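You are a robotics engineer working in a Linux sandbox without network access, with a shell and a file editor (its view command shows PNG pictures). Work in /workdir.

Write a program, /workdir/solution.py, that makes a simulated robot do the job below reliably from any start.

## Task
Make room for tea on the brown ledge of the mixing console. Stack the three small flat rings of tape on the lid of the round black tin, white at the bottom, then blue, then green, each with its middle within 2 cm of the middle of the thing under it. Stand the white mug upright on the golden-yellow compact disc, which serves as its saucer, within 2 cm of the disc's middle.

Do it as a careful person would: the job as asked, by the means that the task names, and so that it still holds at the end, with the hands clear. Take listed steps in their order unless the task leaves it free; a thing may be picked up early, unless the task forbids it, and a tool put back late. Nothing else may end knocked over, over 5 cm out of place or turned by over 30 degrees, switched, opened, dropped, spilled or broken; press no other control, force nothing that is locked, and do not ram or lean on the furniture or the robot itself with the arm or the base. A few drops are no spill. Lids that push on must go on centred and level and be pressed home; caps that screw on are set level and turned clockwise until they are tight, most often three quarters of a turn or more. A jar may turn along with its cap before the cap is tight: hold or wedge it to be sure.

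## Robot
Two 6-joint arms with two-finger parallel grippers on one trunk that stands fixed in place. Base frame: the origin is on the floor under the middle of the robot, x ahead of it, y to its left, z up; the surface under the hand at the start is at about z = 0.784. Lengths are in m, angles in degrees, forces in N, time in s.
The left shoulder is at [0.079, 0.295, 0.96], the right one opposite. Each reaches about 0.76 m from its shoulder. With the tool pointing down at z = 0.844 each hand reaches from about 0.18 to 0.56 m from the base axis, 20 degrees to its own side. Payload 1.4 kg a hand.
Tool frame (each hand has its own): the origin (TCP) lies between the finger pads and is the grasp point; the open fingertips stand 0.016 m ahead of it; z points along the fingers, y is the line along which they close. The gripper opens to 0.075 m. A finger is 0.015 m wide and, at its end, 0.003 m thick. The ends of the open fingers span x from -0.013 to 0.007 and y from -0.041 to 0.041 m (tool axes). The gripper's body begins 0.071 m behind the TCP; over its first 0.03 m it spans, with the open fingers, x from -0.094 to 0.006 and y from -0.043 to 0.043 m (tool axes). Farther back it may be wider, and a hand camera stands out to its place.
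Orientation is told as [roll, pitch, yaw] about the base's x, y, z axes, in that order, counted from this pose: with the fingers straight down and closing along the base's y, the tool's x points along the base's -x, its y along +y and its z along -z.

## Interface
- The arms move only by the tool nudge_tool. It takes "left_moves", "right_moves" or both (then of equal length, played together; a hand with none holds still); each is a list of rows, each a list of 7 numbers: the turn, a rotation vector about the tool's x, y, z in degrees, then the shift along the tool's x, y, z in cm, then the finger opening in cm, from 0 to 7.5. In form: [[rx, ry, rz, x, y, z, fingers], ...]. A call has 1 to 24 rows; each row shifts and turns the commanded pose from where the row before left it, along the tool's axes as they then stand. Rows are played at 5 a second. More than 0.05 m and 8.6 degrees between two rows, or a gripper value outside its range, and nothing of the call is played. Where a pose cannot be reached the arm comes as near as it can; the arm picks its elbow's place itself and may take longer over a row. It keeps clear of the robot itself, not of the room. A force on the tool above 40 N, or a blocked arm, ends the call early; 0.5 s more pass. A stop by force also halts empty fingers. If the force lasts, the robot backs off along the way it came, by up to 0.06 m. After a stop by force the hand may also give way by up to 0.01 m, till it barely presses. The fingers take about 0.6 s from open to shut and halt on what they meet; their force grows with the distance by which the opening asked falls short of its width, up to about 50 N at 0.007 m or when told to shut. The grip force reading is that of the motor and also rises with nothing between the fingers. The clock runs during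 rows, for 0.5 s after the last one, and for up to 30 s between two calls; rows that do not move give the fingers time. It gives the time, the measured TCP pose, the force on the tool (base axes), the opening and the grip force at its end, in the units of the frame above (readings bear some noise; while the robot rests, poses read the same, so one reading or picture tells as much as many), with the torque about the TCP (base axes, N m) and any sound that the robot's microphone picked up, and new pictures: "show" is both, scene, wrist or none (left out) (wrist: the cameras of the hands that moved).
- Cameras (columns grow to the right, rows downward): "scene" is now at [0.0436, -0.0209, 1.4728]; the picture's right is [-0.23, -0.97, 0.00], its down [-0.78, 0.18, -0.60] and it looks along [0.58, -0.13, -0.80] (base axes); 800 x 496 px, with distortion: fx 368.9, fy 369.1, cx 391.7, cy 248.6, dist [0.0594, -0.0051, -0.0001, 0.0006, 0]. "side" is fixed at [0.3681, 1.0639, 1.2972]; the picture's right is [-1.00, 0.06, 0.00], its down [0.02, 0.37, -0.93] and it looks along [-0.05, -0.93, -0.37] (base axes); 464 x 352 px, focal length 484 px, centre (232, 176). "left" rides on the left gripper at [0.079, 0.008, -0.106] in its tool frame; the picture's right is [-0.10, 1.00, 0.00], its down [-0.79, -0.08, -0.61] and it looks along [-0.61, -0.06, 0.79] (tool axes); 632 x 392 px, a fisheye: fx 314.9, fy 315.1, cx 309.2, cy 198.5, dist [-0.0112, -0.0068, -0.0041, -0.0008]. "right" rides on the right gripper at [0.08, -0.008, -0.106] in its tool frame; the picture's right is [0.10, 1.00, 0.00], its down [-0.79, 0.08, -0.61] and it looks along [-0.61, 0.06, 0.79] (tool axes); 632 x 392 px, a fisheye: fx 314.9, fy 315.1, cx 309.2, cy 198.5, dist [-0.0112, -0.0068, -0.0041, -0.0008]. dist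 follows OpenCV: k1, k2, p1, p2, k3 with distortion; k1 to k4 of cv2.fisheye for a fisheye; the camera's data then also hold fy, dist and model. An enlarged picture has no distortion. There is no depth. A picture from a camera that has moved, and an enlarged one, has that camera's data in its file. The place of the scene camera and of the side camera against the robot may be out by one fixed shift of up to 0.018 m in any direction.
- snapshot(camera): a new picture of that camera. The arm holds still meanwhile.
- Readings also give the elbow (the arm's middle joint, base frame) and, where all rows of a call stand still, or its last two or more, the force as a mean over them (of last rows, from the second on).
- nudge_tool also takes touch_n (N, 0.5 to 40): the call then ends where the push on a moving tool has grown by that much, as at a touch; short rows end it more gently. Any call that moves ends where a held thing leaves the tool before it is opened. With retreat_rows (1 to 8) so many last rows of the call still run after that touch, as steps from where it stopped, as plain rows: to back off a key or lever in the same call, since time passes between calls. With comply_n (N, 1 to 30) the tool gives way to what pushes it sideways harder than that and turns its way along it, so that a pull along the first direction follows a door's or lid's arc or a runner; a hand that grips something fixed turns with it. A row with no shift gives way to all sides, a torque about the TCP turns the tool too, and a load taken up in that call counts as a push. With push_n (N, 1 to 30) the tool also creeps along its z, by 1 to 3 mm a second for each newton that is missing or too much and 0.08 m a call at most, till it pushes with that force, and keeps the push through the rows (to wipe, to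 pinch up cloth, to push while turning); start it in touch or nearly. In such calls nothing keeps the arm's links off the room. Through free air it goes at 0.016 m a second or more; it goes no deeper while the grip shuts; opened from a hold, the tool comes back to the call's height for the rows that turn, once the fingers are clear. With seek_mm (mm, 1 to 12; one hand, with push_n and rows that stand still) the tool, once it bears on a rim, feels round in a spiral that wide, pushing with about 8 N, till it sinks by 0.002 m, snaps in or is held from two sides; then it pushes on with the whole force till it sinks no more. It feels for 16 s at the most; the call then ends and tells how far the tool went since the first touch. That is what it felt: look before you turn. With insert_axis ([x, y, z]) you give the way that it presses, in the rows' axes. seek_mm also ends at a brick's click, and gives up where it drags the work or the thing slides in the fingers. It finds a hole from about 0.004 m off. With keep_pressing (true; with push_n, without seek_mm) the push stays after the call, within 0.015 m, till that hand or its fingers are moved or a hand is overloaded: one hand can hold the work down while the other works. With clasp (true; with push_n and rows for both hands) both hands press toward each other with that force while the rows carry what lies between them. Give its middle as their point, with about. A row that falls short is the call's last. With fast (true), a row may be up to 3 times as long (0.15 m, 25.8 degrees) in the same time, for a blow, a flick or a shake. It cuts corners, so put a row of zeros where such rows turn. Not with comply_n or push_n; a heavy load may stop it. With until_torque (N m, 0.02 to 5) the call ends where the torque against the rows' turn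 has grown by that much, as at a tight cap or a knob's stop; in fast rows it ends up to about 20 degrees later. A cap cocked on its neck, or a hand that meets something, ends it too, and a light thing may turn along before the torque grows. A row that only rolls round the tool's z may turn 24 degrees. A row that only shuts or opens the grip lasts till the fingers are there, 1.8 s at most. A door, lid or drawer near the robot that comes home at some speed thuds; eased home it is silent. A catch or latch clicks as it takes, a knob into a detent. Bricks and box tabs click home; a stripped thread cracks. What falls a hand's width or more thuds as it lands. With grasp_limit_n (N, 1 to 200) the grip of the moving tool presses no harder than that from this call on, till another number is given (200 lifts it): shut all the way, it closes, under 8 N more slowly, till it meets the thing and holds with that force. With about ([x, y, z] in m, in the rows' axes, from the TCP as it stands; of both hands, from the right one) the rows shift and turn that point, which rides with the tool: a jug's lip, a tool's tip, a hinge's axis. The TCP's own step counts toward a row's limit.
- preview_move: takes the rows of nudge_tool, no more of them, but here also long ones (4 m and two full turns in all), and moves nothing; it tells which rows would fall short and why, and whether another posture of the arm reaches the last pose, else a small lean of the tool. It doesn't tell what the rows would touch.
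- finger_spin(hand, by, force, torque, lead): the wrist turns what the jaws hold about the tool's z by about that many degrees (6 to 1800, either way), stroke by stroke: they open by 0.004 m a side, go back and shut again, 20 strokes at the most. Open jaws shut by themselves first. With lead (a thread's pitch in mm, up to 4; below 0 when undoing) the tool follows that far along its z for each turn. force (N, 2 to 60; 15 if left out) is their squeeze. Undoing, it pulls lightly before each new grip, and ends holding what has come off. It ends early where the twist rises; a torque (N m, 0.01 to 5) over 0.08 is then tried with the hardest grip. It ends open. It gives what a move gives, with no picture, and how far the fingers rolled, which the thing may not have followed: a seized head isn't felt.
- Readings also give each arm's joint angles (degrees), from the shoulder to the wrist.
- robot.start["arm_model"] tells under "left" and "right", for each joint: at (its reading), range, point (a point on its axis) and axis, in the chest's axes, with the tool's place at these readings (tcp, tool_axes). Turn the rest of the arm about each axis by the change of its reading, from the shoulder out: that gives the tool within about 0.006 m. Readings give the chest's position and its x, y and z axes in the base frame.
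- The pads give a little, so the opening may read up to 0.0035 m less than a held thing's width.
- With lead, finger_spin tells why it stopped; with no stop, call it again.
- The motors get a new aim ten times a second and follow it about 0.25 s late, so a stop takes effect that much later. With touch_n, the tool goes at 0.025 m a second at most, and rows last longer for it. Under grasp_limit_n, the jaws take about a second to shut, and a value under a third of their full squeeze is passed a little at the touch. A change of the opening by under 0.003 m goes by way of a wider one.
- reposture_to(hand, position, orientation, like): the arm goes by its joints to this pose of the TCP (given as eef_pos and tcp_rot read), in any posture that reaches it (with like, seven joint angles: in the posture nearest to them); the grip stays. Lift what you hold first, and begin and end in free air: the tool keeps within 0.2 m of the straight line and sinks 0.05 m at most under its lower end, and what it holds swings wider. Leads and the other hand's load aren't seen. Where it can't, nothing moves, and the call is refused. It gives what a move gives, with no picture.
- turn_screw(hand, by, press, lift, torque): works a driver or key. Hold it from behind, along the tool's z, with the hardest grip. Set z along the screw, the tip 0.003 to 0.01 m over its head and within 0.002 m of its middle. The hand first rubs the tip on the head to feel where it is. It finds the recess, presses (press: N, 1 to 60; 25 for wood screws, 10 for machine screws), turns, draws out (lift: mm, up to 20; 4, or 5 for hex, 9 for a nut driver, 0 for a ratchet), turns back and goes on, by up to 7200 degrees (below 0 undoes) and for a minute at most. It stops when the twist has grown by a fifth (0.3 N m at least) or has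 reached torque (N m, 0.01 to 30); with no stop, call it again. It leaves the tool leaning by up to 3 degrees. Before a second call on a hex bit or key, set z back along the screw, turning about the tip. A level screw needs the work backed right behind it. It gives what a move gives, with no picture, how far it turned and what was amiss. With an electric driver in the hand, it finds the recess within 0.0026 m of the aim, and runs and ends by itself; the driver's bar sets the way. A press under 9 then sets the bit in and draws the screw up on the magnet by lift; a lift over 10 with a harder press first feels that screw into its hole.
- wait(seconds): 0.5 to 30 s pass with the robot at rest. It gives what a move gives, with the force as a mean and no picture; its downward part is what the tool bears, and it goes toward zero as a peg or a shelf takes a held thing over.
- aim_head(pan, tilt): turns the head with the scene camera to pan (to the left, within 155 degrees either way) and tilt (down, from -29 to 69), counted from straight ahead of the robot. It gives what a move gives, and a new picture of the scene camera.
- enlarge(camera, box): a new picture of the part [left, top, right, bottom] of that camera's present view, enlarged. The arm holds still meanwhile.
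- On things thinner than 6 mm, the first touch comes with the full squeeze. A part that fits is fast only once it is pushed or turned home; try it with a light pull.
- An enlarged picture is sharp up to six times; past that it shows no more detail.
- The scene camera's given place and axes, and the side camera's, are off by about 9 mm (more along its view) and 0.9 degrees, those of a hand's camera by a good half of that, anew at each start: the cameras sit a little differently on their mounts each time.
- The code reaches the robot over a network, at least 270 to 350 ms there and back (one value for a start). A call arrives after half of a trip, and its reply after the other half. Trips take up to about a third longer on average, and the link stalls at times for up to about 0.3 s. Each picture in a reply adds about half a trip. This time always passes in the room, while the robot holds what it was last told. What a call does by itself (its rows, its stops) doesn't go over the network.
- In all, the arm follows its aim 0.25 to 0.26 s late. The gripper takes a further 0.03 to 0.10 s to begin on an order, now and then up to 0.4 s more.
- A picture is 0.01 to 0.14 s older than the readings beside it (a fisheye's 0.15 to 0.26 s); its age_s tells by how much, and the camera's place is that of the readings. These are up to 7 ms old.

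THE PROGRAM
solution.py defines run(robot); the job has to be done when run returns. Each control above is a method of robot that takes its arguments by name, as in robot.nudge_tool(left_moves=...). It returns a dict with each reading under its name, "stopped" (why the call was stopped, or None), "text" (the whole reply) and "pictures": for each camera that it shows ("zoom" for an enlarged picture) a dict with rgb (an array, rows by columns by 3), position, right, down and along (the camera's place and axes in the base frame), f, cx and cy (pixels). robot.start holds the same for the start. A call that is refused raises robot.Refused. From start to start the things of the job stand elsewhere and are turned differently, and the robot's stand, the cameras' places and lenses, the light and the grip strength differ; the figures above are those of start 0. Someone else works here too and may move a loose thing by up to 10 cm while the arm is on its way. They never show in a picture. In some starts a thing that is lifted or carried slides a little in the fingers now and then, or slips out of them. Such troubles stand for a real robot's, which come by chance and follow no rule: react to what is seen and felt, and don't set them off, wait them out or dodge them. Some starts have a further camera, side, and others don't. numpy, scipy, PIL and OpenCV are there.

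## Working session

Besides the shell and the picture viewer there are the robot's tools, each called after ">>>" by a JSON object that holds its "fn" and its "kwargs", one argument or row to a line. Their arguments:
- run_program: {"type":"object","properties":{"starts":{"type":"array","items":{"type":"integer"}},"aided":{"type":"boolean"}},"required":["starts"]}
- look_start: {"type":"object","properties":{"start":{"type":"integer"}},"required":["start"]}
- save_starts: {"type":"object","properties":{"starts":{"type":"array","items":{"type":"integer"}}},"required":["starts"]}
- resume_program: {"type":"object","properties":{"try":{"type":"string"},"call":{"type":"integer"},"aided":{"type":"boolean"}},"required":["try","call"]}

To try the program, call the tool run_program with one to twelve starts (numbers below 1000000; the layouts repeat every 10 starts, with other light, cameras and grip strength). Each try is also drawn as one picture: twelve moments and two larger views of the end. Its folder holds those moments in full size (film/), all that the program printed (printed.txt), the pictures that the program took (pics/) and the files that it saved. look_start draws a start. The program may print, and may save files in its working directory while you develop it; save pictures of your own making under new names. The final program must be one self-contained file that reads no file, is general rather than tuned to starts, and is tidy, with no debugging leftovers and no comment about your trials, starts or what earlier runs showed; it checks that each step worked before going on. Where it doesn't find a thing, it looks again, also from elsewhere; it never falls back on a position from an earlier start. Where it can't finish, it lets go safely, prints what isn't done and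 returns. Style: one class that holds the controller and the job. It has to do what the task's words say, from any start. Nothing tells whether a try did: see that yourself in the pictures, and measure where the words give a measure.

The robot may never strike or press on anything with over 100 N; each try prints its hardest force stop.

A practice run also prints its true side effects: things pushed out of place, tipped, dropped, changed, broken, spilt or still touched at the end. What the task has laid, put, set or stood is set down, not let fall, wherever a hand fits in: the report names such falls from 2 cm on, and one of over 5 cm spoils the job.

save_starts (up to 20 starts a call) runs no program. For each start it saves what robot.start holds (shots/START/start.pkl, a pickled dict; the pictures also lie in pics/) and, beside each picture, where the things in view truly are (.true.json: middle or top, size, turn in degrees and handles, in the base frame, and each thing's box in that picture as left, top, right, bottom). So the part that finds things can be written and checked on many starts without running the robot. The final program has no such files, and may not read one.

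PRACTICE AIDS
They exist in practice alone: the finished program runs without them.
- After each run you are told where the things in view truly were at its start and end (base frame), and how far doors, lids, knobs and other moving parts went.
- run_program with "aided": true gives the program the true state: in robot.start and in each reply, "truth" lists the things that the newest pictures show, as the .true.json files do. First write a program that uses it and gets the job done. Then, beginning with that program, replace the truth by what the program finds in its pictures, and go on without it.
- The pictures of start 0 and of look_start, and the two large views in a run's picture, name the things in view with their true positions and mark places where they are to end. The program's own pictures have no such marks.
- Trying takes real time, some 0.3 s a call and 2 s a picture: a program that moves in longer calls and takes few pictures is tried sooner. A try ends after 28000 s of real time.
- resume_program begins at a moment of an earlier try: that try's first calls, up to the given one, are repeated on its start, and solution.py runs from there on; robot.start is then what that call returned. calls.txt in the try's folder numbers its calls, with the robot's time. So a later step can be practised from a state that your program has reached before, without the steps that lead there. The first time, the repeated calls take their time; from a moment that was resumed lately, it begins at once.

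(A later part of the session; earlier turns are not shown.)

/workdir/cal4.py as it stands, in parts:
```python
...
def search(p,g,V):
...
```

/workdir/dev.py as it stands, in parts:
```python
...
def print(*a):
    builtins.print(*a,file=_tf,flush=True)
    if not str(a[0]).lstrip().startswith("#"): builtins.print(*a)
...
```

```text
truly, at the start (base frame, m): splicing tape middle [0.461, 0.235, 0.789], turned -158.0 degrees; drum damper tin middle [0.455, 0.095, 0.802], turned -90.0 degrees; splicing tape middle [0.327, 0.191, 0.789], turned -123.0 degrees; splicing tape middle [0.332, 0.052, 0.789], turned -127.0 degrees; mug middle [0.329, -0.075, 0.833], turned -90.0 degrees; blank disc middle [0.421, -0.155, 0.787], turned -90.0 degrees; shift button middle [0.31, 0.334, 0.789], slid to -0.0 (shut 0.0, open 0.002); volume controller cut button middle [0.541, 0.289, 0.828], slid to -0.0 (shut 0.0, open 0.002); trackpad middle [0.382, 0.422, 0.79], turned -91.0 degrees; volume controller trim knob middle [0.581, 0.289, 0.841], turned to 162.0 degrees (shut 0.0, open 270.0); volume controller middle [0.574, 0.289, 0.818], turned -90.0 degrees; number pad key middle [0.336, 0.512, 0.791], slid to -0.0 (shut 0.0, open 0.002); number pad key middle [0.355, 0.512, 0.791], slid to -0.0 (shut 0.0, open 0.002); number pad key middle [0.374, 0.512, 0.791], slid to -0.0 (shut 0.0, open 0.002); number pad key middle [0.393, 0.512, 0.791], slid to -0.0 (shut 0.0, open 0.002); click button middle [0.51, 0.455, 0.792], slid to -0.0 (shut 0.0, open 0.002)
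truly, at the end (base frame, m): splicing tape middle [0.456, 0.095, 0.821], turned 173.0 degrees; drum damper tin middle [0.455, 0.095, 0.802], turned -90.0 degrees; splicing tape middle [0.455, 0.095, 0.828], turned -129.0 degrees; splicing tape middle [0.458, 0.097, 0.835], turned -63.0 degrees; mug middle [0.416, -0.164, 0.835], turned -114.0 degrees; blank disc middle [0.421, -0.155, 0.787], turned -90.0 degrees; shift button middle [0.31, 0.334, 0.789], slid to -0.0 (shut 0.0, open 0.002); number pad key middle [0.336, 0.512, 0.791], slid to -0.0 (shut 0.0, open 0.002); number pad key middle [0.336, 0.53, 0.791], slid to -0.0 (shut 0.0, open 0.002); number pad key middle [0.355, 0.512, 0.791], slid to -0.0 (shut 0.0, open 0.002); trackpad middle [0.382, 0.422, 0.79], turned -91.0 degrees; number pad key middle [0.336, 0.549, 0.791], slid to -0.0 (shut 0.0, open 0.002); number pad key middle [0.355, 0.53, 0.791], slid to -0.0 (shut 0.0, open 0.002); number pad key middle [0.374, 0.512, 0.791], slid to -0.0 (shut 0.0, open 0.002); number pad key middle [0.336, 0.568, 0.791], slid to -0.0 (shut 0.0, open 0.002); number pad key middle [0.355, 0.549, 0.791], slid to -0.0 (shut 0.0, open 0.002)
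truly, parts that move: shift button slides from 0 (shut) to 2 (open) mm: -0 at the start, -0 to -0 on the way, -0 at the end; volume controller cut button slides from 0 (shut) to 2 (open) mm: -0 at the start, -0 to -0 on the way, -0 at the end; volume controller trim knob turns from 0 (shut) to 270 (open) degrees: 162 at the start, 162 to 162 on the way, 162 at the end; number pad key slides from 0 (shut) to 2 (open) mm: -0 at the start, -0 to -0 on the way, -0 at the end; click button slides from 0 (shut) to 2 (open) mm: -0 at the start, -0 to -0 on the way, -0 at the end; talkback button slides from 0 (shut) to 2 (open) mm: -0 at the start, -0 to -0 on the way, -0 at the end; mono button slides from 0 (shut) to 2 (open) mm: -0 at the start, -0 to -0 on the way, -0 at the end; dim button slides from 0 (shut) to 2 (open) mm: -0 at the start, -0 to -0 on the way, -0 at the end
Done: the rings are stacked on the tin and the mug stands on the disc.

start 917: the program ran to its end; ended at 264 s after 135 calls; force stops 0; side effects: none; picture: runs/015_start917/film.png
truly, at the start (base frame, m): splicing tape middle [0.445, 0.202, 0.789], turned -149.0 degrees; drum damper tin middle [0.505, -0.018, 0.802], turned -144.0 degrees; splicing tape middle [0.421, 0.108, 0.789], turned 63.0 degrees; splicing tape middle [0.368, 0.002, 0.789], turned -27.0 degrees; mug middle [0.394, -0.126, 0.833], turned -90.0 degrees; blank disc middle [0.44, -0.249, 0.787], turned -90.0 degrees; number pad key middle [0.386, 0.462, 0.791], slid to -0.0 (shut 0.0, open 0.002); number pad key middle [0.386, 0.48, 0.791], slid to -0.0 (shut 0.0, open 0.002); number pad key middle [0.386, 0.499, 0.791], slid to -0.0 (shut 0.0, open 0.002); number pad key middle [0.405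, 0.462, 0.791], slid to -0.0 (shut 0.0, open 0.002); number pad key middle [0.386, 0.518, 0.791], slid to -0.0 (shut 0.0, open 0.002); number pad key middle [0.405, 0.48, 0.791], slid to -0.0 (shut 0.0, open 0.002); number pad key middle [0.405, 0.499, 0.791], slid to -0.0 (shut 0.0, open 0.002); east key middle [0.386, 0.544, 0.791], slid to -0.0 (shut 0.0, open 0.002); number pad key middle [0.405, 0.518, 0.791], slid to -0.0 (shut 0.0, open 0.002); number pad key middle [0.424, 0.462, 0.791], slid to -0.0 (shut 0.0, open 0.002)
truly, at the end (base frame, m): splicing tape middle [0.506, -0.02, 0.821], turned 167.0 degrees; drum damper tin middle [0.505, -0.018, 0.802], turned -144.0 degrees; splicing tape middle [0.506, -0.018, 0.828], turned 55.0 degrees; splicing tape middle [0.504, -0.018, 0.835], turned -29.0 degrees; mug middle [0.438, -0.256, 0.835], turned -105.0 degrees; blank disc middle [0.44, -0.249, 0.787], turned -90.0 degrees; number pad key middle [0.386, 0.462, 0.791], slid to -0.0 (shut 0.0, open 0.002); number pad key middle [0.386, 0.48, 0.791], slid to -0.0 (shut 0.0, open 0.002); number pad key middle [0.386, 0.499, 0.791], slid to -0.0 (shut 0.0, open 0.002); number pad key middle [0.405, 0.462, 0.791], slid to -0.0 (shut 0.0, open 0.002); number pad key middle [0.386, 0.518, 0.791], slid to -0.0 (shut 0.0, open 0.002); number pad key middle [0.405, 0.48, 0.791], slid to -0.0 (shut 0.0, open 0.002); shift button middle [0.36, 0.284, 0.789], slid to -0.0 (shut 0.0, open 0.002); number pad key middle [0.405, 0.499, 0.791], slid to -0.0 (shut 0.0, open 0.002); east key middle [0.386, 0.544, 0.791], slid to -0.0 (shut 0.0, open 0.002); number pad key middle [0.405, 0.518, 0.791], slid to -0.0 (shut 0.0, open 0.002)
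truly, parts that move: number pad key slides from 0 (shut) to 2 (open) mm: -0 at the start, -0 to -0 on the way, -0 at the end; east key slides from 0 (shut) to 2 (open) mm: -0 at the start, -0 to -0 on the way, -0 at the end; shift button slides from 0 (shut) to 2 (open) mm: -0 at the start, -0 to -0 on the way, -0 at the end; volume controller cut button slides from 0 (shut) to 2 (open) mm: -0 at the start, -0 to -0 on the way, -0 at the end; talkback button slides from 0 (shut) to 2 (open) mm: -0 at the start, -0 to -0 on the way, -0 at the end; mono button slides from 0 (shut) to 2 (open) mm: -0 at the start, -0 to -0 on the way, -0 at the end; volume controller trim knob turns from 0 (shut) to 270 (open) degrees: 162 at the start, 162 to 162 on the way, 162 at the end; dim button slides from 0 (shut) to 2 (open) mm: -0 at the start, -0 to -0 on the way, -0 at the end
Trouble: the white ring is no longer where it was.
Done: the rings are stacked on the tin and the mug stands on the disc.

start 1018: the program ran to its end; ended at 228 s after 115 calls; force stops 0; side effects: none; picture: runs/015_start1018/film.png
truly, at the start (base frame, m): splicing tape middle [0.497, 0.261, 0.789], turned -163.0 degrees; drum damper tin middle [0.504, 0.095, 0.802], turned -90.0 degrees; splicing tape middle [0.42, 0.222, 0.789], turned -167.0 degrees; splicing tape middle [0.39, 0.089, 0.789], turned -96.0 degrees; mug middle [0.447, -0.113, 0.833], turned -90.0 degrees; blank disc middle [0.406, -0.216, 0.787], turned 114.0 degrees; number pad key middle [0.386, 0.512, 0.791], slid to -0.0 (shut 0.0, open 0.002); number pad key middle [0.386, 0.53, 0.791], slid to -0.0 (shut 0.0, open 0.002); number pad key middle [0.386, 0.549, 0.791], slid to -0.0 (shut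 0.0, open 0.002); number pad key middle [0.405, 0.512, 0.791], slid to -0.0 (shut 0.0, open 0.002); number pad key middle [0.386, 0.568, 0.791], slid to -0.0 (shut 0.0, open 0.002); number pad key middle [0.405, 0.53, 0.791], slid to -0.0 (shut 0.0, open 0.002); number pad key middle [0.405, 0.549, 0.791], slid to -0.0 (shut 0.0, open 0.002); number pad key middle [0.424, 0.512, 0.791], slid to -0.0 (shut 0.0, open 0.002); east key middle [0.386, 0.594, 0.791], slid to -0.0 (shut 0.0, open 0.002); number pad key middle [0.405, 0.568, 0.791], slid to -0.0 (shut 0.0, open 0.002)
truly, at the end (base frame, m): splicing tape middle [0.505, 0.094, 0.821], turned 177.0 degrees; drum damper tin middle [0.503, 0.095, 0.802], turned -90.0 degrees; splicing tape middle [0.504, 0.094, 0.828], turned -180.0 degrees; splicing tape middle [0.504, 0.094, 0.835], turned -90.0 degrees; mug middle [0.405, -0.22, 0.835], turned -105.0 degrees; blank disc middle [0.406, -0.216, 0.787], turned 114.0 degrees; shift button middle [0.36, 0.334, 0.789], slid to -0.0 (shut 0.0, open 0.002); number pad key middle [0.386, 0.512, 0.791], slid to -0.0 (shut 0.0, open 0.002); number pad key middle [0.386, 0.53, 0.791], slid to -0.0 (shut 0.0, open 0.002); number pad key middle [0.405, 0.512, 0.791], slid to -0.0 (shut 0.0, open 0.002); number pad key middle [0.386, 0.549, 0.791], slid to -0.0 (shut 0.0, open 0.002); trackpad middle [0.432, 0.422, 0.79], turned -91.0 degrees; number pad key middle [0.405, 0.53, 0.791], slid to -0.0 (shut 0.0, open 0.002); number pad key middle [0.386, 0.568, 0.791], slid to -0.0 (shut 0.0, open 0.002); number pad key middle [0.424, 0.512, 0.791], slid to -0.0 (shut 0.0, open 0.002); number pad key middle [0.405, 0.549, 0.791], slid to -0.0 (shut 0.0, open 0.002)
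truly, parts that move: number pad key slides from 0 (shut) to 2 (open) mm: -0 at the start, -0 to -0 on the way, -0 at the end; east key slides from 0 (shut) to 2 (open) mm: -0 at the start, -0 to -0 on the way, -0 at the end; shift button slides from 0 (shut) to 2 (open) mm: -0 at the start, -0 to -0 on the way, -0 at the end; volume controller cut button slides from 0 (shut) to 2 (open) mm: -0 at the start, -0 to -0 on the way, -0 at the end; talkback button slides from 0 (shut) to 2 (open) mm: -0 at the start, -0 to -0 on the way, -0 at the end; mono button slides from 0 (shut) to 2 (open) mm: -0 at the start, -0 to -0 on the way, -0 at the end; volume controller trim knob turns from 0 (shut) to 270 (open) degrees: 162 at the start, 162 to 162 on the way, 162 at the end; dim button slides from 0 (shut) to 2 (open) mm: -0 at the start, -0 to -0 on the way, -0 at the end
Done: the rings are stacked on the tin and the mug stands on the disc.

start 1119: the program ran to its end; ended at 239 s after 117 calls; force stops 0; side effects: none; picture: runs/015_start1119/film.png
truly, at the start (base frame, m): splicing tape middle [0.525, 0.224, 0.789], turned 150.0 degrees; drum damper tin middle [0.532, 0.09, 0.801], turned 15.0 degrees; splicing tape middle [0.411, 0.189, 0.79], turned 172.0 degrees; splicing tape middle [0.427, 0.054, 0.789], turned 177.0 degrees; mug middle [0.43, -0.052, 0.833], turned -90.0 degrees; blank disc middle [0.47, -0.183, 0.787], turned 87.0 degrees; number pad key middle [0.436, 0.48, 0.791], slid to -0.0 (shut 0.0, open 0.002); number pad key middle [0.436, 0.499, 0.791], slid to -0.0 (shut 0.0, open 0.002); number pad key middle [0.436, 0.462, 0.791], slid to -0.0 (shut 0.0, open 0.002); number pad key middle [0.436, 0.518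, 0.791], slid to -0.0 (shut 0.0, open 0.002); east key middle [0.436, 0.544, 0.791], slid to -0.0 (shut 0.0, open 0.002); south key middle [0.436, 0.563, 0.791], slid to -0.0 (shut 0.0, open 0.002); number pad key middle [0.455, 0.48, 0.791], slid to -0.0 (shut 0.0, open 0.002); number pad key middle [0.455, 0.499, 0.791], slid to -0.0 (shut 0.0, open 0.002); number pad key middle [0.455, 0.462, 0.791], slid to -0.0 (shut 0.0, open 0.002); number pad key middle [0.455, 0.518, 0.791], slid to -0.0 (shut 0.0, open 0.002)
truly, at the end (base frame, m): splicing tape middle [0.532, 0.086, 0.819], turned 116.0 degrees; drum damper tin middle [0.532, 0.09, 0.801], turned 15.0 degrees; splicing tape middle [0.534, 0.087, 0.826], turned 145.0 degrees; splicing tape middle [0.534, 0.09, 0.833], turned -153.0 degrees; mug middle [0.47, -0.191, 0.835], turned -109.0 degrees; blank disc middle [0.47, -0.183, 0.787], turned 87.0 degrees; number pad key middle [0.436, 0.462, 0.791], slid to -0.0 (shut 0.0, open 0.002); number pad key middle [0.436, 0.48, 0.791], slid to -0.0 (shut 0.0, open 0.002); number pad key middle [0.436, 0.499, 0.791], slid to -0.0 (shut 0.0, open 0.002); number pad key middle [0.436, 0.518, 0.791], slid to -0.0 (shut 0.0, open 0.002); number pad key middle [0.455, 0.462, 0.791], slid to -0.0 (shut 0.0, open 0.002); number pad key middle [0.455, 0.48, 0.791], slid to -0.0 (shut 0.0, open 0.002); east key middle [0.436, 0.544, 0.791], slid to -0.0 (shut 0.0, open 0.002); shift button middle [0.41, 0.284, 0.789], slid to -0.0 (shut 0.0, open 0.002); number pad key middle [0.455, 0.499, 0.791], slid to -0.0 (shut 0.0, open 0.002); number pad key middle [0.455, 0.518, 0.791], slid to -0.0 (shut 0.0, open 0.002)
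truly, parts that move: number pad key slides from 0 (shut) to 2 (open) mm: -0 at the start, -0 to -0 on the way, -0 at the end; east key slides from 0 (shut) to 2 (open) mm: -0 at the start, -0 to -0 on the way, -0 at the end; south key slides from 0 (shut) to 2 (open) mm: -0 at the start, -0 to -0 on the way, -0 at the end; shift button slides from 0 (shut) to 2 (open) mm: -0 at the start, -0 to -0 on the way, -0 at the end; volume controller cut button slides from 0 (shut) to 2 (open) mm: -0 at the start, -0 to -0 on the way, -0 at the end; talkback button slides from 0 (shut) to 2 (open) mm: -0 at the start, -0 to -0 on the way, -0 at the end; mono button slides from 0 (shut) to 2 (open) mm: -0 at the start, -0 to -0 on the way, -0 at the end; volume controller trim knob turns from 0 (shut) to 270 (open) degrees: 162 at the start, 162 to 162 on the way, 162 at the end
Done: the rings are stacked on the tin and the mug stands on the disc.

start 1222: the program ran to its end; ended at 250 s after 118 calls; force stops 0; side effects: none; picture: runs/015_start1222/film.png
truly, at the start (base frame, m): splicing tape middle [0.465, 0.193, 0.789], turned 70.0 degrees; drum damper tin middle [0.475, 0.097, 0.801], turned -90.0 degrees; splicing tape middle [0.373, 0.151, 0.789], turned -72.0 degrees; splicing tape middle [0.39, -0.028, 0.789], turned 147.0 degrees; mug middle [0.515, -0.029, 0.834], turned -90.0 degrees; blank disc middle [0.401, -0.208, 0.787], turned 28.0 degrees; number pad key middle [0.386, 0.48, 0.791], slid to -0.0 (shut 0.0, open 0.002); number pad key middle [0.386, 0.462, 0.791], slid to -0.0 (shut 0.0, open 0.002); number pad key middle [0.386, 0.499, 0.791], slid to -0.0 (shut 0.0, open 0.002); number pad key middle [0.386, 0.518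, 0.791], slid to -0.0 (shut 0.0, open 0.002); east key middle [0.386, 0.544, 0.791], slid to -0.0 (shut 0.0, open 0.002); number pad key middle [0.405, 0.48, 0.791], slid to -0.0 (shut 0.0, open 0.002); number pad key middle [0.405, 0.462, 0.791], slid to -0.0 (shut 0.0, open 0.002); number pad key middle [0.405, 0.499, 0.791], slid to -0.0 (shut 0.0, open 0.002); number pad key middle [0.405, 0.518, 0.791], slid to -0.0 (shut 0.0, open 0.002); south key middle [0.386, 0.563, 0.791], slid to -0.0 (shut 0.0, open 0.002)
truly, at the end (base frame, m): splicing tape middle [0.477, 0.095, 0.819], turned 79.0 degrees; drum damper tin middle [0.475, 0.096, 0.801], turned -90.0 degrees; splicing tape middle [0.477, 0.096, 0.826], turned -93.0 degrees; splicing tape middle [0.475, 0.098, 0.833], turned 136.0 degrees; mug middle [0.393, -0.218, 0.835], turned -124.0 degrees; blank disc middle [0.401, -0.208, 0.787], turned 28.0 degrees; number pad key middle [0.386, 0.462, 0.791], slid to -0.0 (shut 0.0, open 0.002); number pad key middle [0.386, 0.48, 0.791], slid to -0.0 (shut 0.0, open 0.002); number pad key middle [0.386, 0.499, 0.791], slid to -0.0 (shut 0.0, open 0.002); number pad key middle [0.386, 0.518, 0.791], slid to -0.0 (shut 0.0, open 0.002); number pad key middle [0.405, 0.462, 0.791], slid to -0.0 (shut 0.0, open 0.002); number pad key middle [0.405, 0.48, 0.791], slid to -0.0 (shut 0.0, open 0.002); number pad key middle [0.405, 0.499, 0.791], slid to -0.0 (shut 0.0, open 0.002); east key middle [0.386, 0.544, 0.791], slid to -0.0 (shut 0.0, open 0.002); number pad key middle [0.405, 0.518, 0.791], slid to -0.0 (shut 0.0, open 0.002); shift button middle [0.36, 0.284, 0.789], slid to -0.0 (shut 0.0, open 0.002)
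truly, parts that move: number pad key slides from 0 (shut) to 2 (open) mm: -0 at the start, -0 to -0 on the way, -0 at the end; east key slides from 0 (shut) to 2 (open) mm: -0 at the start, -0 to -0 on the way, -0 at the end; south key slides from 0 (shut) to 2 (open) mm: -0 at the start, -0 to -0 on the way, -0 at the end; shift button slides from 0 (shut) to 2 (open) mm: -0 at the start, -0 to -0 on the way, -0 at the end; volume controller cut button slides from 0 (shut) to 2 (open) mm: -0 at the start, -0 to -0 on the way, -0 at the end; talkback button slides from 0 (shut) to 2 (open) mm: -0 at the start, -0 to -0 on the way, -0 at the end; mono button slides from 0 (shut) to 2 (open) mm: -0 at the start, -0 to -0 on the way, -0 at the end; volume controller trim knob turns from 0 (shut) to 270 (open) degrees: 162 at the start, 162 to 162 on the way, 162 at the end
Done: the rings are stacked on the tin and the mug stands on the disc.

start 1327: the program ran to its end; ended at 386 s after 177 calls; force stops 0; side effects: blank disc was pushed out of place; picture: runs/015_start1327/film.png
truly, at the start (base frame, m): splicing tape middle [0.445, 0.202, 0.789], turned -149.0 degrees; drum damper tin middle [0.505, -0.018, 0.802], turned -144.0 degrees; splicing tape middle [0.421, 0.108, 0.789], turned 63.0 degrees; splicing tape middle [0.368, 0.002, 0.789], turned -27.0 degrees; mug middle [0.394, -0.126, 0.833], turned -90.0 degrees; blank disc middle [0.44, -0.249, 0.787], turned -90.0 degrees; number pad key middle [0.386, 0.462, 0.791], slid to -0.0 (shut 0.0, open 0.002); number pad key middle [0.386, 0.48, 0.791], slid to -0.0 (shut 0.0, open 0.002); number pad key middle [0.386, 0.499, 0.791], slid to -0.0 (shut 0.0, open 0.002);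 number pad key middle [0.405, 0.462, 0.791], slid to -0.0 (shut 0.0, open 0.002); number pad key middle [0.386, 0.518, 0.791], slid to -0.0 (shut 0.0, open 0.002); number pad key middle [0.405, 0.48, 0.791], slid to -0.0 (shut 0.0, open 0.002); number pad key middle [0.405, 0.499, 0.791], slid to -0.0 (shut 0.0, open 0.002); east key middle [0.386, 0.544, 0.791], slid to -0.0 (shut 0.0, open 0.002); number pad key middle [0.405, 0.518, 0.791], slid to -0.0 (shut 0.0, open 0.002); number pad key middle [0.424, 0.462, 0.791], slid to -0.0 (shut 0.0, open 0.002)
truly, at the end (base frame, m): splicing tape middle [0.505, -0.02, 0.821], turned -170.0 degrees; drum damper tin middle [0.505, -0.018, 0.802], turned -144.0 degrees; splicing tape middle [0.505, -0.018, 0.828], turned 55.0 degrees; splicing tape middle [0.506, -0.016, 0.835], turned -29.0 degrees; mug middle [0.461, -0.148, 0.833], turned -113.0 degrees; blank disc middle [0.494, -0.266, 0.788], turned -44.0 degrees; number pad key middle [0.386, 0.462, 0.791], slid to -0.0 (shut 0.0, open 0.002); number pad key middle [0.386, 0.48, 0.791], slid to -0.0 (shut 0.0, open 0.002); number pad key middle [0.386, 0.499, 0.791], slid to -0.0 (shut 0.0, open 0.002); number pad key middle [0.405, 0.462, 0.791], slid to -0.0 (shut 0.0, open 0.002); number pad key middle [0.386, 0.518, 0.791], slid to -0.0 (shut 0.0, open 0.002); number pad key middle [0.405, 0.48, 0.791], slid to -0.0 (shut 0.0, open 0.002); number pad key middle [0.405, 0.499, 0.791], slid to -0.0 (shut 0.0, open 0.002); shift button middle [0.36, 0.284, 0.789], slid to -0.0 (shut 0.0, open 0.002); east key middle [0.386, 0.544, 0.791], slid to -0.0 (shut 0.0, open 0.002); number pad key middle [0.405, 0.518, 0.791], slid to -0.0 (shut 0.0, open 0.002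)
truly, parts that move: number pad key slides from 0 (shut) to 2 (open) mm: -0 at the start, -0 to -0 on the way, -0 at the end; east key slides from 0 (shut) to 2 (open) mm: -0 at the start, -0 to -0 on the way, -0 at the end; shift button slides from 0 (shut) to 2 (open) mm: -0 at the start, -0 to -0 on the way, -0 at the end; volume controller cut button slides from 0 (shut) to 2 (open) mm: -0 at the start, -0 to -0 on the way, -0 at the end; talkback button slides from 0 (shut) to 2 (open) mm: -0 at the start, -0 to -0 on the way, -0 at the end; mono button slides from 0 (shut) to 2 (open) mm: -0 at the start, -0 to -0 on the way, -0 at the end; volume controller trim knob turns from 0 (shut) to 270 (open) degrees: 162 at the start, 162 to 162 on the way, 162 at the end; dim button slides from 0 (shut) to 2 (open) mm: -0 at the start, -0 to -0 on the way, -0 at the end
Trouble: the right hand cannot set the mug on the disc.
Trouble: no hand can get at the mug.
Trouble: no hand can get at the mug.
Trouble: no hand can get at the mug.
Trouble: no hand can get at the mug.
Trouble: no hand can get at the mug.
Trouble: no hand can get at the mug.
Trouble: no hand can get at the mug.
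Trouble: no hand can get at the mug.
Trouble: no hand can get at the mug.
Trouble: no hand can get at the mug.
Not done: the mug does not stand on the disc.
```

View /workdir/runs/015_start1327/film.png

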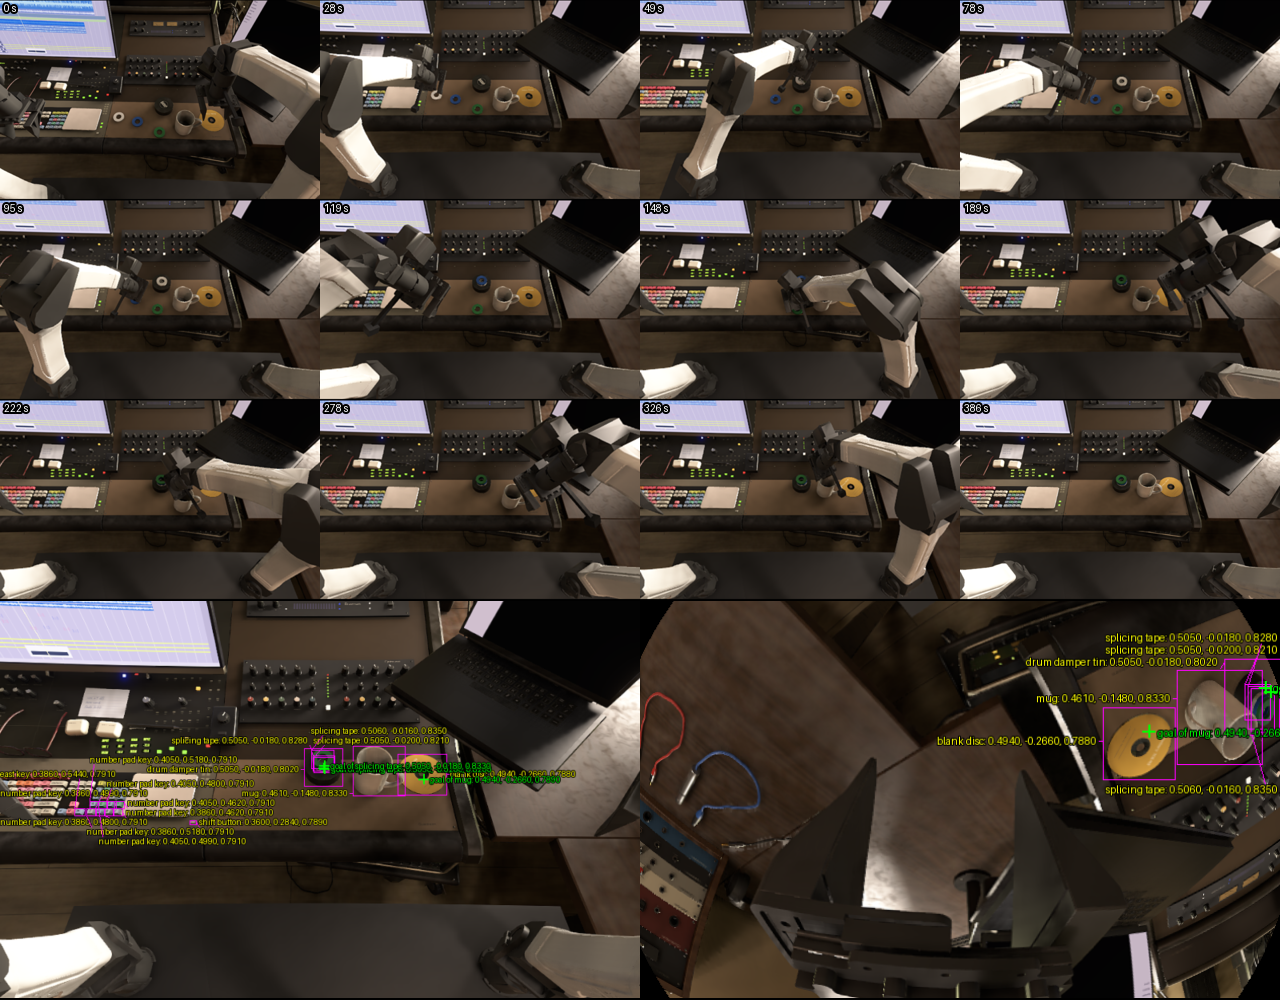

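```bash
cd /workdir; ls runs/015_start1327 runs/015_start1327/pics | head -120 | tr '\n' ' '; echo; sed -n '85,180p' runs/015_start1327/calls.txt | tr '\n' ';'; cat cam.py | head -40; cat mont.py
```

```text
runs/015_start1327: calls.txt film film.png pics printed.txt solution.py  runs/015_start1327/pics: 000_left.json 000_left.png 000_right.json 000_right.png 000_scene.json 000_scene.png 000_side.json 000_side.png 005_scene.json 005_scene.png 006_zoom.json 006_zoom.png 009_zoom.json 009_zoom.png 010_left.json 010_left.png 013_zoom.json 013_zoom.png 019_zoom.json 019_zoom.png 024_zoom.json 024_zoom.png 027_zoom.json 027_zoom.png 033_zoom.json 033_zoom.png 041_zoom.json 041_zoom.png 044_zoom.json 044_zoom.png 045_left.json 045_left.png 047_zoom.json 047_zoom.png 055_zoom.json 055_zoom.png 061_zoom.json 061_zoom.png 063_zoom.json 063_zoom.png 068_zoom.json 068_zoom.png 076_zoom.json 076_zoom.png 080_zoom.json 080_zoom.png 081_right.json 081_right.png 084_zoom.json 084_zoom.png 090_zoom.json 090_zoom.png 095_zoom.json 095_zoom.png 097_zoom.json 097_zoom.png 104_zoom.json 104_zoom.png 111_zoom.json 111_zoom.png 115_zoom.json 115_zoom.png 116_right.json 116_right.png 118_zoom.json 118_zoom.png 123_zoom.json 123_zoom.png 127_zoom.json 127_zoom.png 128_right.json 128_right.png 144_zoom.json 144_zoom.png 147_zoom.json 147_zoom.png 148_right.json 148_right.png 151_zoom.json 151_zoom.png 155_zoom.json 155_zoom.png 171_zoom.json 171_zoom.png 174_zoom.json 174_zoom.png 175_right.json 175_right.png 178_zoom.json 178_zoom.png 182_zoom.json 182_zoom.png 201_zoom.json 201_zoom.png 202_zoom.json 202_zoom.png 203_zoom.json 203_zoom.png 205_zoom.json 205_zoom.png 206_zoom.json 206_zoom.png 207_zoom.json 207_zoom.png 208_zoom.json 208_zoom.png 210_zoom.json 210_zoom.png 211_zoom.json 211_zoom.png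 212_zoom.json 
85 173.9 s nudge_tool;86 177.3 s nudge_tool;87 181.4 s nudge_tool;88 181.7 s enlarge;89 188.7 s nudge_tool;90 190.7 s nudge_tool;91 191.0 s enlarge;92 191.8 s snapshot;93 194.9 s nudge_tool;94 195.2 s enlarge;95 197.2 s nudge_tool;96 199.0 s nudge_tool;97 200.7 s nudge_tool;98 201.0 s enlarge;99 203.2 s nudge_tool;100 205.4 s nudge_tool;101 208.5 s nudge_tool;102 208.8 s enlarge;103 209.7 s snapshot;104 212.1 s nudge_tool;105 215.2 s nudge_tool;106 217.0 s nudge_tool;107 218.7 s nudge_tool;108 220.1 s nudge_tool;109 221.6 s nudge_tool;110 223.5 s nudge_tool;111 224.9 s nudge_tool;112 226.6 s nudge_tool;113 228.4 s nudge_tool;114 231.0 s nudge_tool;115 235.3 s nudge_tool;116 235.6 s enlarge;117 243.4 s nudge_tool;118 245.5 s nudge_tool;119 245.8 s enlarge;120 246.6 s snapshot;121 249.6 s nudge_tool;122 249.9 s enlarge;123 251.8 s nudge_tool;124 253.7 s nudge_tool;125 255.3 s nudge_tool;126 255.8 s enlarge;127 258.0 s nudge_tool;128 260.3 s nudge_tool;129 262.2 s nudge_tool;130 264.0 s nudge_tool;131 265.7 s nudge_tool;132 267.1 s nudge_tool;133 269.0 s nudge_tool;134 270.4 s nudge_tool;135 272.1 s nudge_tool;136 274.1 s nudge_tool;137 275.6 s nudge_tool;138 278.0 s nudge_tool;139 282.1 s nudge_tool;140 282.4 s enlarge;141 290.2 s nudge_tool;142 292.3 s nudge_tool;143 292.6 s enlarge;144 293.4 s snapshot;145 296.6 s nudge_tool;146 296.9 s enlarge;147 298.9 s nudge_tool;148 300.8 s nudge_tool;149 302.6 s nudge_tool;150 302.9 s enlarge;151 304.9 s nudge_tool;152 307.2 s nudge_tool;153 309.4 s nudge_tool;154 311.3 s nudge_tool;155 313.0 s nudge_tool;156 314.4 s nudge_tool;157 315.9 s nudge_tool;158 317.7 s nudge_tool;159 319.2 s nudge_tool;160 320.6 s nudge_tool;161 322.1 s nudge_tool;162 323.8 s nudge_tool;163 325.8 s nudge_tool;164 327.2 s nudge_tool;165 330.1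 s nudge_tool;166 333.9 s nudge_tool;167 334.3 s enlarge;168 338.7 s enlarge;169 343.1 s enlarge;170 347.6 s enlarge;171 351.9 s enlarge;172 356.6 s enlarge;173 363.8 s enlarge;174 369.4 s enlarge;175 375.1 s enlarge;176 380.8 s enlarge;177 386.0 s enlarge;import numpy as np, pickle, cv2
from scipy.spatial.transform import Rotation as Rot
from kin import rpy
np.set_printoptions(precision=4,suppress=True,linewidth=200)
def project(p,P):
    P=np.asarray(P,float)
    c=(P-p['position'])@np.array([p['right'],p['down'],p['along']]).T
    x,y,z=c[...,0],c[...,1],c[...,2]
    m=p.get('model')
    if m=='fisheye':
        r=np.hypot(x,y)+1e-12;t=np.arctan2(r,z);k=p['dist'];t2=t*t
        d=t*(1+t2*(k[0]+t2*(k[1]+t2*(k[2]+t2*k[3]))))
        u,v=x/r*d,y/r*d
    else:
        u,v=x/z,y/z
        if m=='radial':
            k1,k2,p1,p2,k3=p['dist'];r2=u*u+v*v;g=1+r2*(k1+r2*(k2+r2*k3))
            u,v=u*g+2*p1*u*v+p2*(r2+2*u*u),v*g+p1*(r2+2*v*v)+2*p2*u*v
    return np.stack([p['cx']+p['f']*u,p['cy']+p.get('fy',p['f'])*v],-1)
def ray(p,uv):
    from scipy.optimize import least_squares
    A=np.array([p['right'],p['down'],p['along']])
    r=least_squares(lambda a:project(p,p['position']+np.r_[a,1]@A)-uv,[0,0.])
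    d=np.r_[r.x,1]@A
    return d/np.linalg.norm(d)
def onplane(p,uv,z):
    d=ray(p,uv);return p['position']+d*(z-p['position'][2])/d[2]
def load(run,start="*"): 
    import glob
    return pickle.load(open(glob.glob(f'runs/{run:03d}_start{start}/log.pkl')[0],'rb'))
def bgr(p): return np.ascontiguousarray(p['rgb'][...,::-1])
import sys,numpy as np,cv2
def mont(ims,cols=2,gam=0.7,scale=1):
    ims=[cv2.resize(i,None,fx=scale,fy=scale,interpolation=cv2.INTER_AREA if scale<1 else cv2.INTER_CUBIC) if scale!=1 else i for i in ims]
    H=max(i.shape[0] for i in ims);W=max(i.shape[1] for i in ims)
    M=np.zeros(((len(ims)+cols-1)//cols*H,cols*W,3),np.uint8)
    for k,i in enumerate(ims): M[k//cols*H:k//cols*H+i.shape[0],k%cols*W:k%cols*W+i.shape[1]]=i
    return (255*(M/255.)**gam).astype(np.uint8)
if __name__=='__main__':
    cols=int(sys.argv[1]);scale=float(sys.argv[2])
    cv2.imwrite('pics/m.png',mont([cv2.imread(f) for f in sys.argv[3:]],cols,scale=scale))
```

```bash
cd /workdir && P=runs/015_start1327/pics; python mont.py 3 0.8 $P/111_zoom.png $P/115_zoom.png $P/116_right.png $P/123_zoom.png $P/127_zoom.png $P/128_right.png $P/144_zoom.png $P/171_zoom.png $P/201_zoom.png; cat $P/127_zoom.json; cat $P/123_zoom.json; cat $P/128_right.json
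```

```text
{"position": [0.3045, -0.2413, 0.9664], "right": [-0.3745, 0.9267, 0.031], "down": [0.418, 0.1389, 0.8977], "along": [0.8276, 0.3491, -0.4394], "f": 470.4, "cx": 313.9, "cy": 405.6, "age_s": 0.191}{"position": [0.2675, -0.138, 0.932], "right": [-0.5514, 0.8342, 0.0059], "down": [0.3433, 0.2204, 0.913], "along": [0.7604, 0.5053, -0.4079], "f": 470.4, "cx": 313.9, "cy": 405.6, "age_s": 0.188}{"position": [0.3045, -0.2413, 0.9664], "right": [-0.3744, 0.9268, 0.031], "down": [0.418, 0.1389, 0.8977], "along": [0.8277, 0.349, -0.4394], "f": 314.9, "cx": 309.2, "cy": 198.5, "fy": 315.1, "dist": [-0.0112, -0.0068, -0.0041, -0.0008], "model": "fisheye", "age_s": 0.197}
```

View /workdir/pics/m.png

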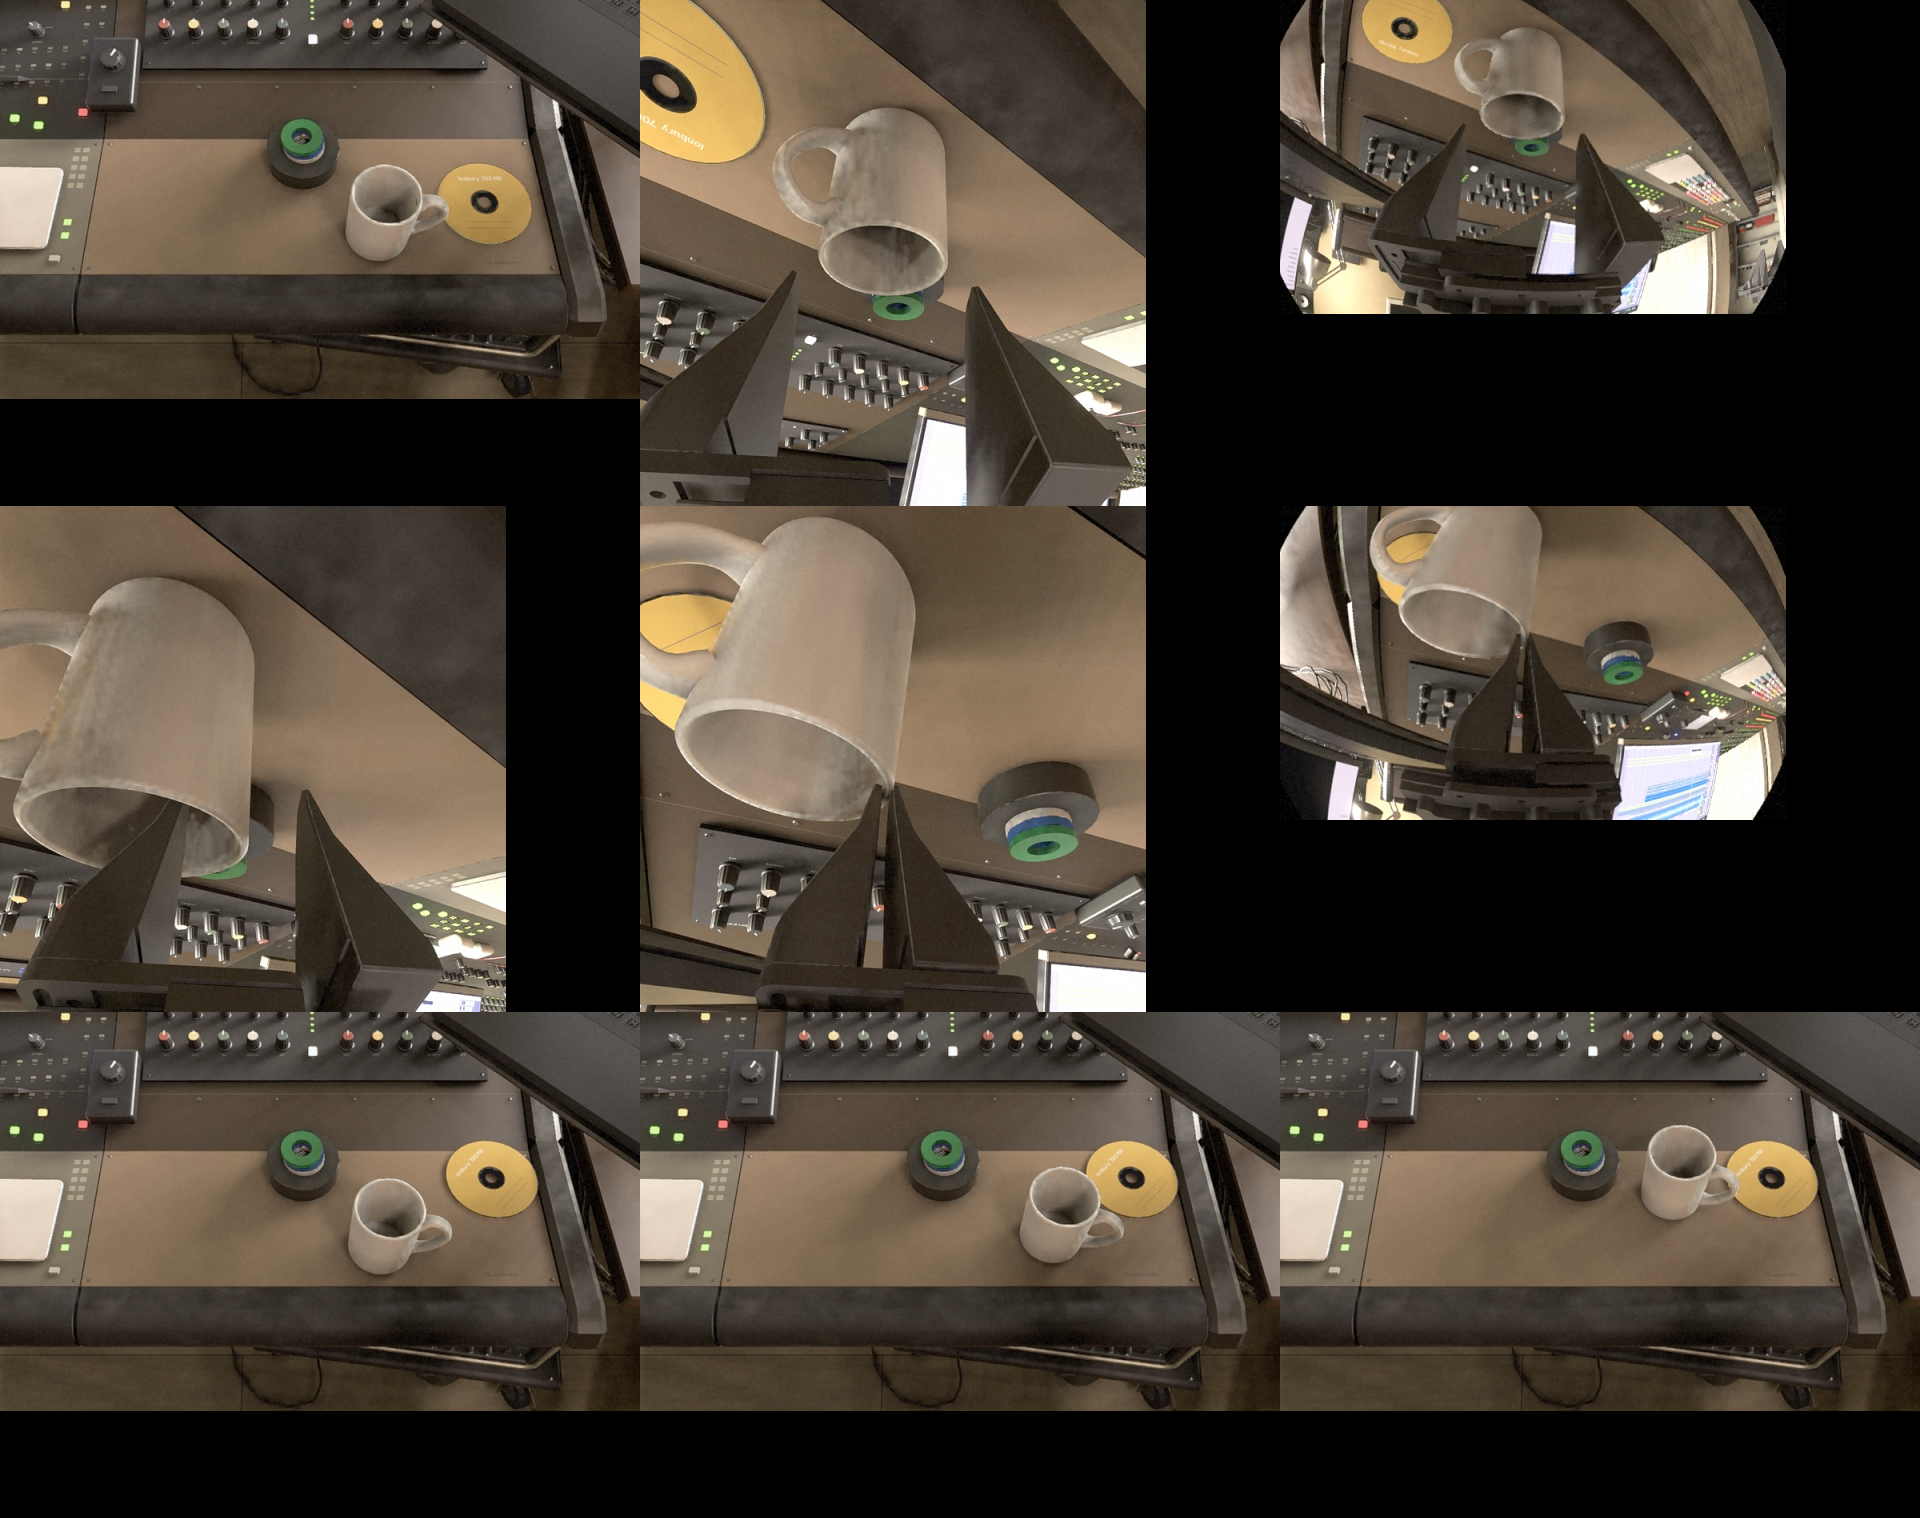

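```bash
cd /workdir && python - <<'E'
import re,glob
import numpy as np
for f in sorted(glob.glob('runs/0[01][674]_*/trace.txt')):
    L=open(f).read().split('\n')
    for i,l in enumerate(L):
        if 'set_fingers' in l and re.search(r' [456]\dN',l):
            num=lambda s:[float(x) for x in re.findall(r'-?\d+\.?\d*',s)]
            try:
                z0=num(l.split('tip')[1])[2]
                rt=[x for x in L[i:i+4] if 'route' in x][0]; zt=num(rt.split('route')[1])[2]
                rs=[x for x in L[i:i+4] if 'rise' in x][0]; z1=num(rs.split('tip')[1])[2]
                sd=[x for x in L[i:i+7] if 'sight disc' in x][0]; d=num(sd.split('(f,l,z)')[1])[2]
                print(f[5:-10],'asked %.0f lifted %.0f after carry %.0f'%(zt-z0,z1-z0,-d-69-1))
            except Exception as e: pass
E
```

```text
006_start1 asked 21 lifted 6 after carry 12
006_start4 asked 20 lifted 7 after carry 10
006_start5 asked 21 lifted 7 after carry 8
006_start6 asked 21 lifted 9 after carry 13
006_start7 asked 21 lifted 7 after carry 8
006_start8 asked 21 lifted 9 after carry 11
006_start9 asked 21 lifted 9 after carry 6
007_start10 asked 20 lifted 12 after carry 12
007_start10 asked 21 lifted 5 after carry 10
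007_start10 asked 21 lifted 7 after carry 17
007_start11 asked 21 lifted 4 after carry 9
007_start14 asked 21 lifted 6 after carry 5
007_start15 asked 21 lifted 10 after carry 14
007_start16 asked 21 lifted 6 after carry 13
007_start17 asked 21 lifted 9 after carry 17
007_start18 asked 21 lifted 5 after carry 9
007_start19 asked 22 lifted 9 after carry 5
007_start2 asked 21 lifted 10 after carry 10
007_start3 asked 21 lifted 9 after carry 4
014_start100 asked 38 lifted 17 after carry 22
014_start101 asked 37 lifted 21 after carry 26
014_start102 asked 37 lifted 27 after carry 23
014_start103 asked 37 lifted 25 after carry 21
014_start104 asked 37 lifted 18 after carry 28
014_start105 asked 37 lifted 19 after carry 25
014_start106 asked 37 lifted 23 after carry 27
014_start107 asked 37 lifted 22 after carry 27
014_start108 asked 37 lifted 18 after carry 27
014_start109 asked 37 lifted 20 after carry 22
```

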